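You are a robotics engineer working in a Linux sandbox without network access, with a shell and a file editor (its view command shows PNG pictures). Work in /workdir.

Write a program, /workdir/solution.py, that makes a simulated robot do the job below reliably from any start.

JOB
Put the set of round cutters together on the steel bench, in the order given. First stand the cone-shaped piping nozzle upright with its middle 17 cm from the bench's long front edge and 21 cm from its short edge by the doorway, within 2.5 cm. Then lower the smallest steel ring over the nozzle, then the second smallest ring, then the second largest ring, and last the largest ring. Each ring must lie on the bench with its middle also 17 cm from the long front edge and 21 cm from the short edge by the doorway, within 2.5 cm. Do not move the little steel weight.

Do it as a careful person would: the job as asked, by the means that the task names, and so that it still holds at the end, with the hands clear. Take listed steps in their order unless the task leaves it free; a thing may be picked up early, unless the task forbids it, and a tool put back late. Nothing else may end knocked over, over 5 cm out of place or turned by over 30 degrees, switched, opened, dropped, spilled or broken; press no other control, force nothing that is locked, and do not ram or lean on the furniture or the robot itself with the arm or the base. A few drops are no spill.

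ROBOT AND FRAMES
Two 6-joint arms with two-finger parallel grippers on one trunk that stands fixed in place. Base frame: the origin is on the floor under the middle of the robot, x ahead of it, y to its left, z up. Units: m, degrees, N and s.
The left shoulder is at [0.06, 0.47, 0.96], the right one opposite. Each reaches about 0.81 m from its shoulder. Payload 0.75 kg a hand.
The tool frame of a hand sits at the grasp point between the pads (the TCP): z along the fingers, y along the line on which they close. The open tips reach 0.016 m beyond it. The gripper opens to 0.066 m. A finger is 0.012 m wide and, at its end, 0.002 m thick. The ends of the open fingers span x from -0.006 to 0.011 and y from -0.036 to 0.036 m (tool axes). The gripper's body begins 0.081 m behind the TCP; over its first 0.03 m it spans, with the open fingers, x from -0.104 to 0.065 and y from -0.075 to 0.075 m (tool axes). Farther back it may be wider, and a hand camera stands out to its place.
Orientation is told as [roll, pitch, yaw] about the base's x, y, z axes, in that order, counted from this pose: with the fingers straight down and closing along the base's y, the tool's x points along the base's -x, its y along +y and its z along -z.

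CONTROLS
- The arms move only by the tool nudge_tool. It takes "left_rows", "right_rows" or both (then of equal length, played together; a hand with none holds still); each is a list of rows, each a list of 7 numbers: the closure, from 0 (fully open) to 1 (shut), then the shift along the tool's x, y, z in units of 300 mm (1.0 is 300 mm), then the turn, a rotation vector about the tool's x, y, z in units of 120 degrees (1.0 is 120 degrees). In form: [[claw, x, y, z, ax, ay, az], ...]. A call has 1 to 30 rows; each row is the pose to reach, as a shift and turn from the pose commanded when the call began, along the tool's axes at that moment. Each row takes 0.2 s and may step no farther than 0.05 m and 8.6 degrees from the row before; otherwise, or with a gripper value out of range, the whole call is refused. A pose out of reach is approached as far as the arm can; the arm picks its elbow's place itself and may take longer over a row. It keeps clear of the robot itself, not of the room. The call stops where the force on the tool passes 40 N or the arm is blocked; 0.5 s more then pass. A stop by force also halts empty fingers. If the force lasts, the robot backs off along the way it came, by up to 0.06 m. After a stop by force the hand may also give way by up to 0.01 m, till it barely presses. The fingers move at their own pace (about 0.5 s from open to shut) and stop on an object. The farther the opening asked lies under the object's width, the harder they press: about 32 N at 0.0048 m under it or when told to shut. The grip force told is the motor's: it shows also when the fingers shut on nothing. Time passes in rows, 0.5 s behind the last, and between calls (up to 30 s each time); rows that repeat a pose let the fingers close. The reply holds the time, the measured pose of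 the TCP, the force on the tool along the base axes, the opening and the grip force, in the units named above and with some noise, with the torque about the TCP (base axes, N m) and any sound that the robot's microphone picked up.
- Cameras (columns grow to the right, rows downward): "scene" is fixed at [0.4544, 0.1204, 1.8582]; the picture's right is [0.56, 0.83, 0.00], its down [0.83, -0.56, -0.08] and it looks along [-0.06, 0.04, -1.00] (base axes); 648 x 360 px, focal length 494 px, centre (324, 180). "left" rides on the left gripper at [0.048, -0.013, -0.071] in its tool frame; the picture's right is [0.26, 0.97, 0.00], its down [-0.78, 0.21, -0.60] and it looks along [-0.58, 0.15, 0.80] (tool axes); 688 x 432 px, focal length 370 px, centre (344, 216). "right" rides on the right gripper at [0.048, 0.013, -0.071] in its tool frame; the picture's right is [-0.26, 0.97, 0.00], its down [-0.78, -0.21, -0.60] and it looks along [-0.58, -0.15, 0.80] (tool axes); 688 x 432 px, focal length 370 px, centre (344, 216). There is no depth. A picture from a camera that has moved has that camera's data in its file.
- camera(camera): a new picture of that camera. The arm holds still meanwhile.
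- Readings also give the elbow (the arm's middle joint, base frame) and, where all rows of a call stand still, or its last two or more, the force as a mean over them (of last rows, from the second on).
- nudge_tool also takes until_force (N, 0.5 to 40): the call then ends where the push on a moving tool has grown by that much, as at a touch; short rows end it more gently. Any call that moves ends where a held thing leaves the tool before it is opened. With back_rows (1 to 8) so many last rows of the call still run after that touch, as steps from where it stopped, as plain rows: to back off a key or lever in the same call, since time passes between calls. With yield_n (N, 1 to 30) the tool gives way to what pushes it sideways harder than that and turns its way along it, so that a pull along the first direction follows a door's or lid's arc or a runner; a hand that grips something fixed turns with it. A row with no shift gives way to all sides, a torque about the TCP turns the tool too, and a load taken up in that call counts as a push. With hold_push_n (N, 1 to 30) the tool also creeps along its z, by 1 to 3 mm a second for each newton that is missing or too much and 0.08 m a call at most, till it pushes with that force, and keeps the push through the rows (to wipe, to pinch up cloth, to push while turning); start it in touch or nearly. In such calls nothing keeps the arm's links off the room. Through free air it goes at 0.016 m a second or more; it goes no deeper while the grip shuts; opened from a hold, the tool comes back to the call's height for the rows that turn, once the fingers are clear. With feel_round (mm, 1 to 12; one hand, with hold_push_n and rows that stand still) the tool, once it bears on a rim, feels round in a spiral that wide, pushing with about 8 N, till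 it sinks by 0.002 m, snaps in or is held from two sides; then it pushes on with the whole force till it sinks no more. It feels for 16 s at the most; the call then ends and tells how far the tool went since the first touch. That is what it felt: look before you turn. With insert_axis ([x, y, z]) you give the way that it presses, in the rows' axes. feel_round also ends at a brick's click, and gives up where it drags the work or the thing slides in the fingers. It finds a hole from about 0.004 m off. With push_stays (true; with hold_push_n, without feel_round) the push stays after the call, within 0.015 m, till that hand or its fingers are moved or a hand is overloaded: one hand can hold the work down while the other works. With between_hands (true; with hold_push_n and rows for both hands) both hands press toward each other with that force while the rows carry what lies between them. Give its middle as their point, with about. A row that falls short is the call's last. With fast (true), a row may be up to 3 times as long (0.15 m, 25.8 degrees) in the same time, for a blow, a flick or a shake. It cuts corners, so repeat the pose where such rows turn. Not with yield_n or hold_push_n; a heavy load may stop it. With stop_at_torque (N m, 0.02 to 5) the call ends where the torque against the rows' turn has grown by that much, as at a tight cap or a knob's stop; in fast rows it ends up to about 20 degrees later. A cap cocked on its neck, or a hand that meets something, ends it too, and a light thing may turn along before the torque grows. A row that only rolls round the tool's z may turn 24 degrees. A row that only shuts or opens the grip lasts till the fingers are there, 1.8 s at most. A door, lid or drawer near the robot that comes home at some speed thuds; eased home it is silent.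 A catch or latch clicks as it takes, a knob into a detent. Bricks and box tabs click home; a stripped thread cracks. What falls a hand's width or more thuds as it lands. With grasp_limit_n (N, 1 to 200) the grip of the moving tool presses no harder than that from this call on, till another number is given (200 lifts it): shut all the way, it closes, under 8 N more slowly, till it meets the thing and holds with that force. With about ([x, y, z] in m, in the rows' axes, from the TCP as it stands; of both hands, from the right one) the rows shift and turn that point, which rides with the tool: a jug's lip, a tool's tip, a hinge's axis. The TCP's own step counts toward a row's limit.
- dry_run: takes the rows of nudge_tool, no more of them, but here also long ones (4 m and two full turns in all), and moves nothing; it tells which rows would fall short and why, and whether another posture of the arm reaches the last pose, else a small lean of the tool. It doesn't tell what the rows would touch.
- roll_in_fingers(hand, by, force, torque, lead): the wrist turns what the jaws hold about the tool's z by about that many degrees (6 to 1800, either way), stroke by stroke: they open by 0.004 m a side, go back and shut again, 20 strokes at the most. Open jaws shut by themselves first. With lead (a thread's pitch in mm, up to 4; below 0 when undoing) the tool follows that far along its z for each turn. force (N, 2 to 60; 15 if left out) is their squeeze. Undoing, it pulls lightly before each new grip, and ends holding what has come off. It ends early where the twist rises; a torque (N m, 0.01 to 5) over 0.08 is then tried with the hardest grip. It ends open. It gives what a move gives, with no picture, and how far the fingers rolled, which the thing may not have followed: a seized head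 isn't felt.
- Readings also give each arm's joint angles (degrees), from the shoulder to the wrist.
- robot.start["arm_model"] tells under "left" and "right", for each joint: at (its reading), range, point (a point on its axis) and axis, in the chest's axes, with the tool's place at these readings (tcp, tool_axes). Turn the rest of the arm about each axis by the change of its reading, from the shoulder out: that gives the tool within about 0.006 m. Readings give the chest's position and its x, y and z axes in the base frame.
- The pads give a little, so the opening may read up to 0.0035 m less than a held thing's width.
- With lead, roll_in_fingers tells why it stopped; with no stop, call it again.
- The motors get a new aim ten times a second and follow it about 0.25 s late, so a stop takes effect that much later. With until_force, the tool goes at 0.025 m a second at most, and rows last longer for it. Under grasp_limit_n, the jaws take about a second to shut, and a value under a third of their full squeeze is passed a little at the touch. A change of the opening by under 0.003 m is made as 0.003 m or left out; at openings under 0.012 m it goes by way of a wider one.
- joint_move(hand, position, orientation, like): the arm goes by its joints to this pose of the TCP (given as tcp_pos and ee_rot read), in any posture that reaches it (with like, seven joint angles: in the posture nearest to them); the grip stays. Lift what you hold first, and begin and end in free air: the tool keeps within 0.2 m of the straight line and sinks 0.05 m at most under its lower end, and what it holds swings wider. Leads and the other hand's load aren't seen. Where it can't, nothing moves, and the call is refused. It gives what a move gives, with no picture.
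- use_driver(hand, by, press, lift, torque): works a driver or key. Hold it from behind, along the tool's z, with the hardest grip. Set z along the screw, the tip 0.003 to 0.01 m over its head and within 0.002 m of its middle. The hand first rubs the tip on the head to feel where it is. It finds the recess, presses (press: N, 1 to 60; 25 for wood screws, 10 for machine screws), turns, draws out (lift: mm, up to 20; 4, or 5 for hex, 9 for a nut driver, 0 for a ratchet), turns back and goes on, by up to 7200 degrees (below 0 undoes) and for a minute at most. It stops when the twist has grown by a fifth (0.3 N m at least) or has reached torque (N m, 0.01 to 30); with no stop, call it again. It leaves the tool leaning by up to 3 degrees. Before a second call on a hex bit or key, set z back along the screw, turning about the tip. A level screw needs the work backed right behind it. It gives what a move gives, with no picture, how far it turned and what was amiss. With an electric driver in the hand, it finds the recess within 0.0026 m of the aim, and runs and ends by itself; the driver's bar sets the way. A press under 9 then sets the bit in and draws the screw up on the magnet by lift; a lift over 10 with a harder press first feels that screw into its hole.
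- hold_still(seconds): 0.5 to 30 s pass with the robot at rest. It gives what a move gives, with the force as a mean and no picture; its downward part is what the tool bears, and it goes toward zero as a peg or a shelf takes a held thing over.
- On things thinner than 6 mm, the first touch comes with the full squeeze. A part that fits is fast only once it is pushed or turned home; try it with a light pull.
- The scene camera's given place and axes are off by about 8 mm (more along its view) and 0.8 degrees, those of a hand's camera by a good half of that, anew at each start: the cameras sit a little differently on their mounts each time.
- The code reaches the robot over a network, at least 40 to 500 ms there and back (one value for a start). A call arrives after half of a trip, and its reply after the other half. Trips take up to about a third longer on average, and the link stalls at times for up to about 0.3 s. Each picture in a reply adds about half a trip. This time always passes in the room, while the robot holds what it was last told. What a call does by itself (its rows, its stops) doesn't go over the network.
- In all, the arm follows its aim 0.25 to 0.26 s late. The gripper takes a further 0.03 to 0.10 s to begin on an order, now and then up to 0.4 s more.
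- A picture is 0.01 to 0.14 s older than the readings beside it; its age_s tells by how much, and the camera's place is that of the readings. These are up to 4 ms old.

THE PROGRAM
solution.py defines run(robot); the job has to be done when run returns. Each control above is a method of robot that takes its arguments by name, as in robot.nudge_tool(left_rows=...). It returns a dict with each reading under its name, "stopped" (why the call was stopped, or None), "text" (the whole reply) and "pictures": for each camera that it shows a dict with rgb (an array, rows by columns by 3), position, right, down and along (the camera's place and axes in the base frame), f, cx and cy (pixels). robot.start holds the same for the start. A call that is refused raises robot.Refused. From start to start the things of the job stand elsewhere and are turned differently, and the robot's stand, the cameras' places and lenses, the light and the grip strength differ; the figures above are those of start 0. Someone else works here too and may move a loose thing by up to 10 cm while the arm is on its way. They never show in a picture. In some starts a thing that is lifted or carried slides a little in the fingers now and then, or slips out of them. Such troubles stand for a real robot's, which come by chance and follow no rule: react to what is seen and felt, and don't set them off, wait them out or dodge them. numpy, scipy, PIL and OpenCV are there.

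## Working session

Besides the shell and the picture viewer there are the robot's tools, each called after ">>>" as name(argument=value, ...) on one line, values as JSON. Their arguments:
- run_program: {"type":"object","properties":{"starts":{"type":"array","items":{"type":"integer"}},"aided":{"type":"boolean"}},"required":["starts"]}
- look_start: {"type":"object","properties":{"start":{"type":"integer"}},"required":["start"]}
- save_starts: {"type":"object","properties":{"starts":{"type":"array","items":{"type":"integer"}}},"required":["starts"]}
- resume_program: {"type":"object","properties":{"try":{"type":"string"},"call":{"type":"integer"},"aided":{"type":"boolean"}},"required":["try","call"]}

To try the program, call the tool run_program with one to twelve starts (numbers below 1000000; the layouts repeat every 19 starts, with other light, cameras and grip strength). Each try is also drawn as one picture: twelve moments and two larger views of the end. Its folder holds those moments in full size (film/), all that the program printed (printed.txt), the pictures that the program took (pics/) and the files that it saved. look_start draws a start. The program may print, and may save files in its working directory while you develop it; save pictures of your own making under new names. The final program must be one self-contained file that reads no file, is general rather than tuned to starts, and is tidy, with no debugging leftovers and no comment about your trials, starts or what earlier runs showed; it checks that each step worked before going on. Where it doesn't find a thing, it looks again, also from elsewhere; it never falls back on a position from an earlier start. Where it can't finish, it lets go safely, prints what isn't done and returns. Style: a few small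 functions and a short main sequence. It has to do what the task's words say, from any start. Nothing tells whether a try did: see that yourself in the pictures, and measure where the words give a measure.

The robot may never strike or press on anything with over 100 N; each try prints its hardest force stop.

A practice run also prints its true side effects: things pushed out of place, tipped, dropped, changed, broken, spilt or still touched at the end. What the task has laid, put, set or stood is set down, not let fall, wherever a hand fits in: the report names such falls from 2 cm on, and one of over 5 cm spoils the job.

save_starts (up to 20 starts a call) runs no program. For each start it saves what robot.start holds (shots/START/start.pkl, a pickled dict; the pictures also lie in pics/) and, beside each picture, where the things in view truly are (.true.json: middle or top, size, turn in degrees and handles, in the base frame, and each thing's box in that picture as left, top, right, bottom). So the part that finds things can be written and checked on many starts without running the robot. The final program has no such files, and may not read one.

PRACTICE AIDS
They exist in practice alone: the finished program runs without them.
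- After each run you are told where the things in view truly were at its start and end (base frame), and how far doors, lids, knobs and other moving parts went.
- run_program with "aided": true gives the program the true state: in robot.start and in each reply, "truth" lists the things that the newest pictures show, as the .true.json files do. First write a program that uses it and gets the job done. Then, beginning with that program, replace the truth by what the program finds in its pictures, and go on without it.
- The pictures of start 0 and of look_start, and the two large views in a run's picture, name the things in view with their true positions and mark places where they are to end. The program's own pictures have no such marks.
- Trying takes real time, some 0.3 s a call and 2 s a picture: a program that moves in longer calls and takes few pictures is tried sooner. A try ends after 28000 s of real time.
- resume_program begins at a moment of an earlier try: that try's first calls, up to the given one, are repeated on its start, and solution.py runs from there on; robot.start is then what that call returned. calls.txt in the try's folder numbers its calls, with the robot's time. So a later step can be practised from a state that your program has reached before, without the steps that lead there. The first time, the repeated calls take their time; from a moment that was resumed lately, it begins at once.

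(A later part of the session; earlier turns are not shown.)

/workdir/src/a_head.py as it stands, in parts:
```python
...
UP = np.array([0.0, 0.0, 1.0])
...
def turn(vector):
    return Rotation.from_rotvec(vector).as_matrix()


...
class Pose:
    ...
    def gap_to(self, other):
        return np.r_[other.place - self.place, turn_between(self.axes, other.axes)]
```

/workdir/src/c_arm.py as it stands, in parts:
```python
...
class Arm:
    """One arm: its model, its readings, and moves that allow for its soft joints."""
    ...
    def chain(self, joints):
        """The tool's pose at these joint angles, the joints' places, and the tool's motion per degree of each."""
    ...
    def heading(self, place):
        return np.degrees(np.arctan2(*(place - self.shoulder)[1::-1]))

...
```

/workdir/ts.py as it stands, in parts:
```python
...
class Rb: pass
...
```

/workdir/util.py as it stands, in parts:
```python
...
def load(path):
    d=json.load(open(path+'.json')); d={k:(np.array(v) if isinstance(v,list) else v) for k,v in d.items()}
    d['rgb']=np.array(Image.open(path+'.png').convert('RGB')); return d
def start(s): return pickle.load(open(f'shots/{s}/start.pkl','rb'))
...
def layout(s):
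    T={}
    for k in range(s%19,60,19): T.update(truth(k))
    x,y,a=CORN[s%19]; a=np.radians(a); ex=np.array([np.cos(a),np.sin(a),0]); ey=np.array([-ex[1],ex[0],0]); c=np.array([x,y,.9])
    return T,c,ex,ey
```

View /workdir/pics/a.png

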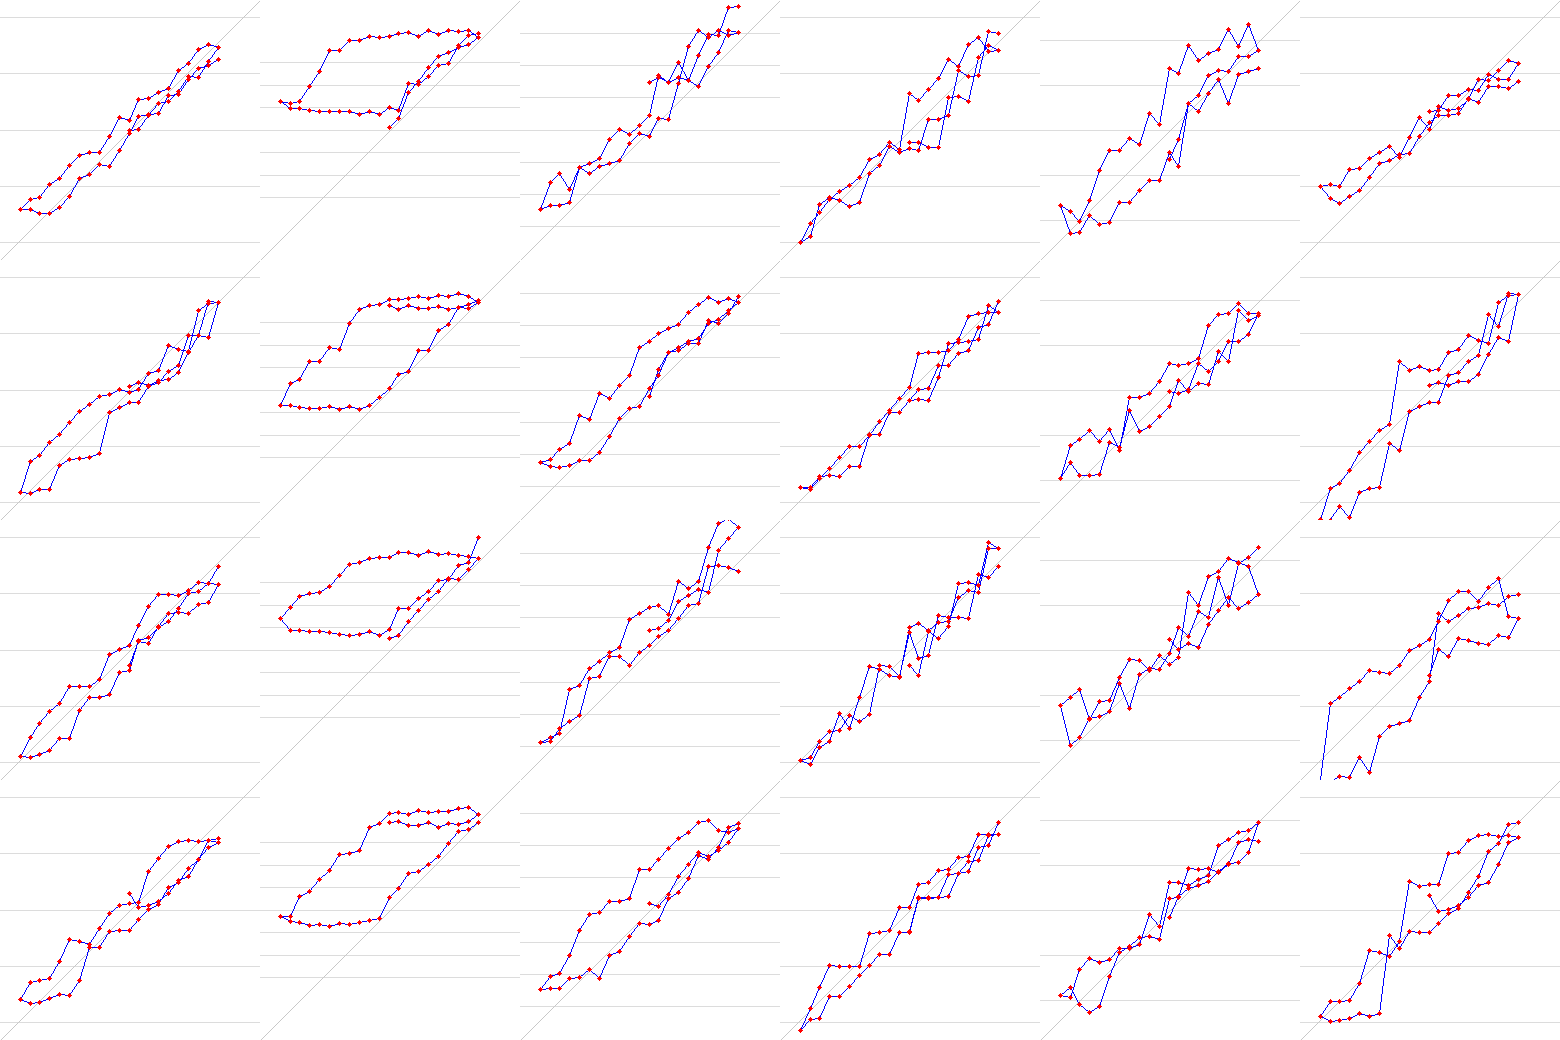

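```bash
cd /workdir; cat > th2.py <<'EOF'
from ts import *
np.set_printoptions(precision=2,suppress=True,linewidth=200)
s=19;side='right'
rb=Rb(); rb.start=start(s); A=Arm(rb,side)
L=[d for d in pickle.load(open(f'runs/013_start{s}/data.pkl','rb')) if d['side']==side]
for d in L[:50]:
    a=A.chain(d['order'])[0]; t=A.chain(d['q'])[0]; g=a.gap_to(t); R=turn(UP*np.radians(A.heading(a.place)))
    print((a.place*1000).round(1),(g[:3]@R*1000).round(1),np.degrees(g[3:]@R),d['q']-d['order'],d['F'])
EOF
python th2.py; ls runs/013_start0; sed -n 1,5p runs/013_start0/calls.txt
```

```text
[ 398.9 -249.6 1027.6] [  1.9   0.5 -14.5] [-0.18  2.02  0.03] [ 0.15  1.97  0.12 -0.18 -0.07  0.14] [ 9.1  6.5 -1.2]
[ 397.8 -249.2 1025.3] [  2.   -0.3 -12. ] [0.04 1.73 0.03] [-0.06  1.76 -0.08  0.03  0.05 -0.09] [7.6 5.4 0. ]
[ 396.7 -248.8 1023. ] [  1.6  -1.1 -10.1] [-0.05  1.45  0.04] [-0.13  1.47 -0.05 -0.06  0.03 -0.16] [6.8 3.5 0.9]
[ 395.5 -248.5 1020.7] [ 1.  -1.8 -9.1] [-0.13  1.26  0.05] [-0.18  1.23  0.08 -0.14 -0.04 -0.22] [12.2  5.9  4.7]
[ 394.4 -248.1 1018.3] [ 1.  -2.2 -8.1] [-0.21  1.08  0.05] [-0.2   1.08  0.11 -0.23 -0.11 -0.23] [8.8 4.2 3.5]
[ 393.2 -247.8 1016. ] [ 0.5 -1.5 -6. ] [-0.09  0.79  0.05] [-0.17  0.76  0.14 -0.1  -0.11 -0.21] [2.3 0.3 1. ]
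[ 392.1 -247.5 1013.8] [ 1.3 -1.9 -4. ] [-0.07  0.41  0.06] [-0.22  0.61 -0.07 -0.09 -0.13 -0.27] [2.8 1.9 3.9]
[ 390.9 -247.1 1011.5] [ 1.7 -1.7 -2.1] [-0.15  0.02  0.06] [-0.16  0.38 -0.13 -0.17 -0.23 -0.2 ] [3.  1.8 3.9]
[ 389.7 -246.8 1009.2] [ 1.7 -1.1 -0.8] [-0.03 -0.17 -0.04] [-0.14  0.23 -0.17 -0.04 -0.23 -0.1 ] [2.3 1.5 5. ]
[ 388.5 -246.5 1007. ] [ 0.6 -1.7 -0.6] [-0.1   0.05 -0.03] [-0.19  0.16 -0.1  -0.11 -0.   -0.14] [ 0.5 -2.1  3.9]
[ 389.7 -246.8 1009.2] [ 0.4 -0.6 -3.6] [-0.02  0.53 -0.04] [-0.08  0.53 -0.01 -0.02  0.02 -0.03] [2.9 0.9 5. ]
[ 390.9 -247.1 1011.5] [-0.4  0.2 -6. ] [ 0.07  1.02 -0.05] [-0.    0.74  0.17  0.06  0.1   0.04] [-1.3  0.   1.4]
[ 392.1 -247.5 1013.8] [-1.6  0.6 -8.6] [-0.05  1.51 -0.04] [ 0.1   0.9   0.48 -0.05  0.13  0.15] [-3.7 -2.1 -1.6]
[ 393.2 -247.8 1016. ] [ -2.1   1.4 -10.6] [ 0.03  1.89 -0.05] [0.18 1.1  0.61 0.04 0.18 0.23] [-8.1 -4.5 -5.8]
[ 394.4 -248.1 1018.3] [ -1.1   1.6 -12.2] [ 0.    1.88 -0.06] [ 0.22  1.32  0.61  0.02 -0.05  0.27] [ 3.3  2.5 -0.9]
[ 395.5 -248.5 1020.7] [ -1.3   1.8 -14.4] [ 0.08  2.26 -0.06] [0.21 1.58 0.66 0.1  0.02 0.26] [ 0.3  0.9 -2.2]
[ 396.7 -248.8 1023. ] [ -1.3   1.5 -15.4] [ 0.06  2.45 -0.17] [0.17 1.71 0.67 0.08 0.06 0.33] [-5.  -1.9 -7.6]
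[ 397.8 -249.2 1025.3] [ -1.4   0.4 -17.1] [ 0.15  2.83 -0.17] [-0.01  1.97  0.65  0.15  0.21  0.15] [ 0.2  1.1 -5.5]
[ 398.9 -249.6 1027.6] [ -1.4   0.6 -18.4] [ 0.03  3.12 -0.17] [0.06 2.16 0.64 0.03 0.31 0.24] [-1.  -0.9 -6.9]
[ 400. -250. 1030.] [ -0.7   1.4 -19.4] [ 0.1   2.9  -0.18] [ 0.14  2.16  0.8   0.12 -0.07  0.31] [ 3.8  3.1 -5.3]
[ 401.1 -250.4 1032.4] [ -0.1   1.1 -18.9] [-0.01  2.98 -0.28] [0.16 2.3  0.51 0.   0.18 0.44] [ 3.4  1.9 -5.8]
[ 402.2 -250.8 1034.7] [  0.1   1.  -17.3] [0.06 2.57 0.11] [ 0.11  2.    0.6   0.07 -0.04 -0.01] [ 5.8  4.  -2.8]
[ 403.2 -251.2 1037.1] [ -0.5   1.  -19.3] [0.15 2.95 0.11] [ 0.06  2.16  0.76  0.16  0.03 -0.06] [ 1.2  1.5 -6.4]
[ 404.3 -251.7 1039.5] [ -0.5   1.  -20.6] [-0.07  3.23  0.1 ] [ 0.17  2.35  0.75 -0.06  0.14  0.07] [-0.6 -0.2 -8.7]
[ 405.3 -252.1 1041.9] [ -0.9   2.1 -20.4] [0.02 3.22 0.09] [0.27 2.22 0.87 0.04 0.12 0.18] [-0.8  1.1 -7.4]
[ 406.3 -252.6 1044.4] [ -0.7   1.6 -20.1] [0.1  3.2  0.19] [ 0.16  2.23  0.78  0.12  0.19 -0.03] [ 0.1  0.9 -7.6]
[ 407.3 -253.1 1046.8] [ -0.3   1.5 -18.6] [0.2  3.09 0.19] [ 0.11  2.19  0.54  0.22  0.35 -0.09] [ 3.4  2.9 -5.8]
[ 408.3 -253.5 1049.2] [  0.5   1.6 -18.8] [0.09 3.07 0.18] [ 0.17  2.31  0.42  0.11  0.34 -0.01] [-1.3  0.  -9.9]
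[ 409.3 -254.  1051.7] [  0.6   1.8 -17.8] [-0.01  2.74  0.16] [0.24 2.08 0.52 0.01 0.14 0.07] [ 6.4  5.3 -2.5]
[ 410.3 -254.5 1054.1] [  0.8   1.  -19. ] [-0.12  3.02  0.15] [ 0.18  2.29  0.47 -0.09  0.27  0.03] [ 3.6  4.5 -3.7]
[ 409.3 -254.  1051.7] [  0.8   0.1 -15.9] [-0.11  2.54  0.16] [ 0.06  1.96  0.33 -0.08  0.25 -0.1 ] [-1.1  0.  -7. ]
[ 408.3 -253.5 1049.2] [  2.   -0.7 -13.3] [-0.19  1.86  0.16] [-0.02  1.73  0.18 -0.17 -0.05 -0.18] [15.7  9.1  6.3]
[ 407.3 -253.1 1046.8] [  2.2  -0.7 -11.3] [-0.07  1.38  0.17] [-0.08  1.44  0.19 -0.05 -0.25 -0.25] [10.3  6.8  4.1]
[ 406.3 -252.6 1044.4] [ 2.5 -1.4 -9.1] [-0.16  1.    0.18] [-0.12  1.23  0.05 -0.15 -0.29 -0.29] [11.4  5.7  4.7]
[ 405.3 -252.1 1041.9] [ 1.5 -2.1 -6.9] [-0.15  0.91  0.19] [-0.23  0.97  0.01 -0.14 -0.06 -0.41] [ 2.2  0.7 -0.2]
[ 404.3 -251.7 1039.5] [ 1.8 -1.7 -4.3] [-0.14  0.63  0.29] [-0.18  0.81 -0.28 -0.13  0.09 -0.47] [2.3 0.2 2.4]
[ 403.2 -251.2 1037.1] [ 0.9 -0.3 -3.7] [-0.13  0.55 -0.1 ] [ 0.03  0.58 -0.07 -0.13  0.05  0.13] [0.9 1.8 3.2]
[ 402.2 -250.8 1034.7] [ 1.  -0.9 -1.9] [-0.12  0.27  0.01] [-0.06  0.4  -0.17 -0.12  0.04 -0.07] [ 1.7 -0.8  2.3]
[ 401.1 -250.4 1032.4] [ 0.8 -0.8 -1.2] [-0.21  0.08  0.02] [-0.    0.23 -0.09 -0.21 -0.06 -0.01] [4.2 1.9 6.9]
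[ 400. -250. 1030.] [ 0.9 -1.  -0.1] [-0.1  -0.2   0.02] [-0.09  0.05 -0.04 -0.1  -0.2  -0.1 ] [1.9 1.2 5.3]
[ 398.9 -249.6 1027.6] [ 0.7 -1.9 -0.9] [-0.19  0.22  0.03] [-0.17  0.29 -0.22 -0.19  0.14 -0.19] [-2.4 -2.   1.3]
[ 397.8 -249.2 1025.3] [ 1.3 -1.1 -0.5] [0.03 0.03 0.03] [-0.16  0.29 -0.3   0.02  0.04 -0.2 ] [0.4 0.1 5.2]
[ 396.7 -248.8 1023. ] [-0.  -1.4 -2.3] [-0.05  0.55  0.04] [-0.16  0.4  -0.11 -0.06  0.25 -0.2 ] [-5.4 -4.2 -0.9]
[ 395.5 -248.5 1020.7] [ 0.4 -2.  -0.6] [-0.14  0.16  0.04] [-0.21  0.21 -0.17 -0.15  0.13 -0.24] [4.8 0.8 7.3]
[ 394.4 -248.1 1018.3] [ 0.5 -1.1 -0.5] [-0.02  0.08  0.04] [-0.15  0.15 -0.11 -0.03  0.03 -0.19] [2.8 0.8 6.4]
[ 393.2 -247.8 1016. ] [ 0.2 -1.7 -1.3] [-0.1   0.09 -0.05] [-0.19  0.12  0.1  -0.1  -0.12 -0.13] [-1.8 -2.1  2.9]
[ 392.1 -247.5 1013.8] [ 1.2 -1.7 -0.7] [-0.18 -0.09 -0.14] [-0.15  0.18 -0.13 -0.18 -0.15  0.  ] [ 1.3 -1.   5.5]
[ 390.9 -247.1 1011.5] [ 0.6 -1.3 -1.1] [-0.05  0.12 -0.14] [-0.16  0.22 -0.09 -0.05 -0.01 -0.01] [-2.4 -2.1  1.1]
[ 389.7 -246.8 1009.2] [ 0.1 -1.  -0.7] [-0.13  0.04 -0.13] [-0.08  0.05  0.07 -0.12 -0.09  0.07] [-0.1 -1.   1.8]
[ 388.5 -246.5 1007. ] [ 0.9 -1.   0.1] [-0.01 -0.25 -0.14] [-0.15 -0.01 -0.03 -0.   -0.22 -0.01] [1.3 0.  5.1]
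calls.txt
data.pkl
film
film.png
pics
printed.txt
solution.py
1 1.6 s joint_move
2 3.6 s joint_move
3 4.6 s nudge_tool
4 5.6 s nudge_tool
5 6.6 s nudge_tool
```

```bash
cd /workdir; cat > tl.py <<'EOF'
from util import *
for s in range(19):
    T,c,ex,ey=layout(s); o=f'{s:2d} '
    for k,n in(('star piping nozzle','N'),('test weight','W'),('r44','44'),('r54','54'),('r64','64'),('r74','74'),('mixing bowl','B'),('bench scraper','S'),('chocolate jug','J'),('dome bonbon mould','M')):
        if k in T: p=np.array(T[k]['centre'])-c; o+=f'{n}({p@ex*100:.0f},{p@ey*100:.0f}) '
    g=c+.17*ex+.21*ey
    print(o,'goal L%.2f R%.2f'%(np.hypot(g[0]-.06,g[1]-.47),np.hypot(g[0]-.06,g[1]+.47)))
names=set()
for s in range(19): names|=set(layout(s)[0])
print(names)
EOF
python tl.py; python - <<'EOF'
import pickle
d=pickle.load(open('/workdir/shots/0/start.pkl','rb')); m=d['arm_model']['left']; print(m['range'],m['at'],m['axis'])
EOF
```

```text
 0 N(13,35) W(20,45) 44(25,38) 54(18,13) 64(26,14) 74(21,6) S(37,18)  goal L0.52 R0.77
 1 N(9,34) W(15,47) 44(21,27) 54(10,14) 64(20,12) 74(18,3) S(33,20)  goal L0.52 R0.77
 2 N(2,35) W(18,45) 44(23,38) 54(13,12) 64(25,12) 74(19,5) B(41,39) S(36,18) M(56,19)  goal L0.67 R0.57
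 3 N(9,39) W(19,45) 44(24,21) 54(16,13) 64(26,12) 74(21,3) S(37,18)  goal L0.47 R0.78
 4 N(8,33) W(21,45) 44(25,38) 54(16,12) 64(28,12) 74(22,5) B(44,39) S(38,18) M(59,19)  goal L0.67 R0.57
 5 N(11,41) 44(17,28) 54(9,15) 64(18,12) 74(12,6) S(28,18)  goal L0.76 R0.66
 6 N(13,29) 44(25,22) 54(18,13) 64(27,12) 74(21,5) B(43,39) S(38,18) M(58,19)  goal L0.67 R0.64
 7 N(14,44) W(18,45) 44(24,24) 54(13,12) 64(25,12) 74(19,6) S(36,18)  goal L0.51 R0.72
 8 N(7,28) W(12,45) 44(19,33) 54(7,12) 64(19,12) 74(13,6) B(35,39) S(29,18)  goal L0.52 R0.77
 9 N(10,34) 44(16,39) 54(9,14) 64(19,12) 74(12,3) B(35,39) S(29,18) M(50,19)  goal L0.77 R0.43
10 N(8,40) 44(27,25) 54(19,14) 64(28,12) 74(22,5) S(39,18)  goal L0.57 R0.76
11 N(4,30) W(12,45) 44(18,34) 54(9,14) 64(19,12) 74(13,3) S(30,18)  goal L0.62 R0.75
12 N(16,28) W(20,45) 44(25,30) 54(14,14) 64(27,12) 74(21,6) S(38,18)  goal L0.52 R0.77
13 N(5,27) W(12,45) 44(17,28) 54(9,14) 64(19,12) 74(13,5) B(35,39) S(30,18) M(50,19)  goal L0.82 R0.40
14 N(5,39) 44(27,36) 54(16,14) 64(26,12) 74(22,3) B(42,39) S(37,18) M(57,19)  goal L0.67 R0.64
15 N(11,42) W(21,45) 44(29,38) 54(16,12) 64(28,12) 74(22,5) B(44,39) S(39,18)  goal L0.46 R0.84
16 N(5,32) W(11,45) 44(18,32) 54(5,14) 64(18,12) 74(12,6) S(29,18)  goal L0.58 R0.81
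17 N(7,28) W(12,45) 44(16,38) 54(9,13) 64(19,12) 74(14,3) S(29,18)  goal L0.57 R0.76
18 N(9,34) W(15,43) 44(19,33) 54(10,12) 64(22,10) 74(16,3) S(33,16)  goal L0.58 R0.81
{'bench scraper', 'r74', 'r54', 'r64', 'dome bonbon mould', 'main bench', 'turner', 'star piping nozzle', 'pastry brush', 'mixing bowl', 'r44', 'test weight', 'rubber spatula'}
[[-175.0, 175.0], [-104.0, 70.0], [0.0, 0.0], [2.0, 178.0], [-175.0, 175.0], [-105.0, 126.0], [-175.0, 175.0]] [37.11, -5.16, 0.0, 77.22, 0.0, 108.36, 36.98] [[0.0, 0.0, -1.0], [0.6033, 0.7975, 0.0], [0.0, 0.0, 0.0], [0.6033, 0.7975, 0.0], [-0.7587, 0.574, -0.308], [0.6033, 0.7975, -0.0001], [0.006, -0.0044, 1.0]]
```

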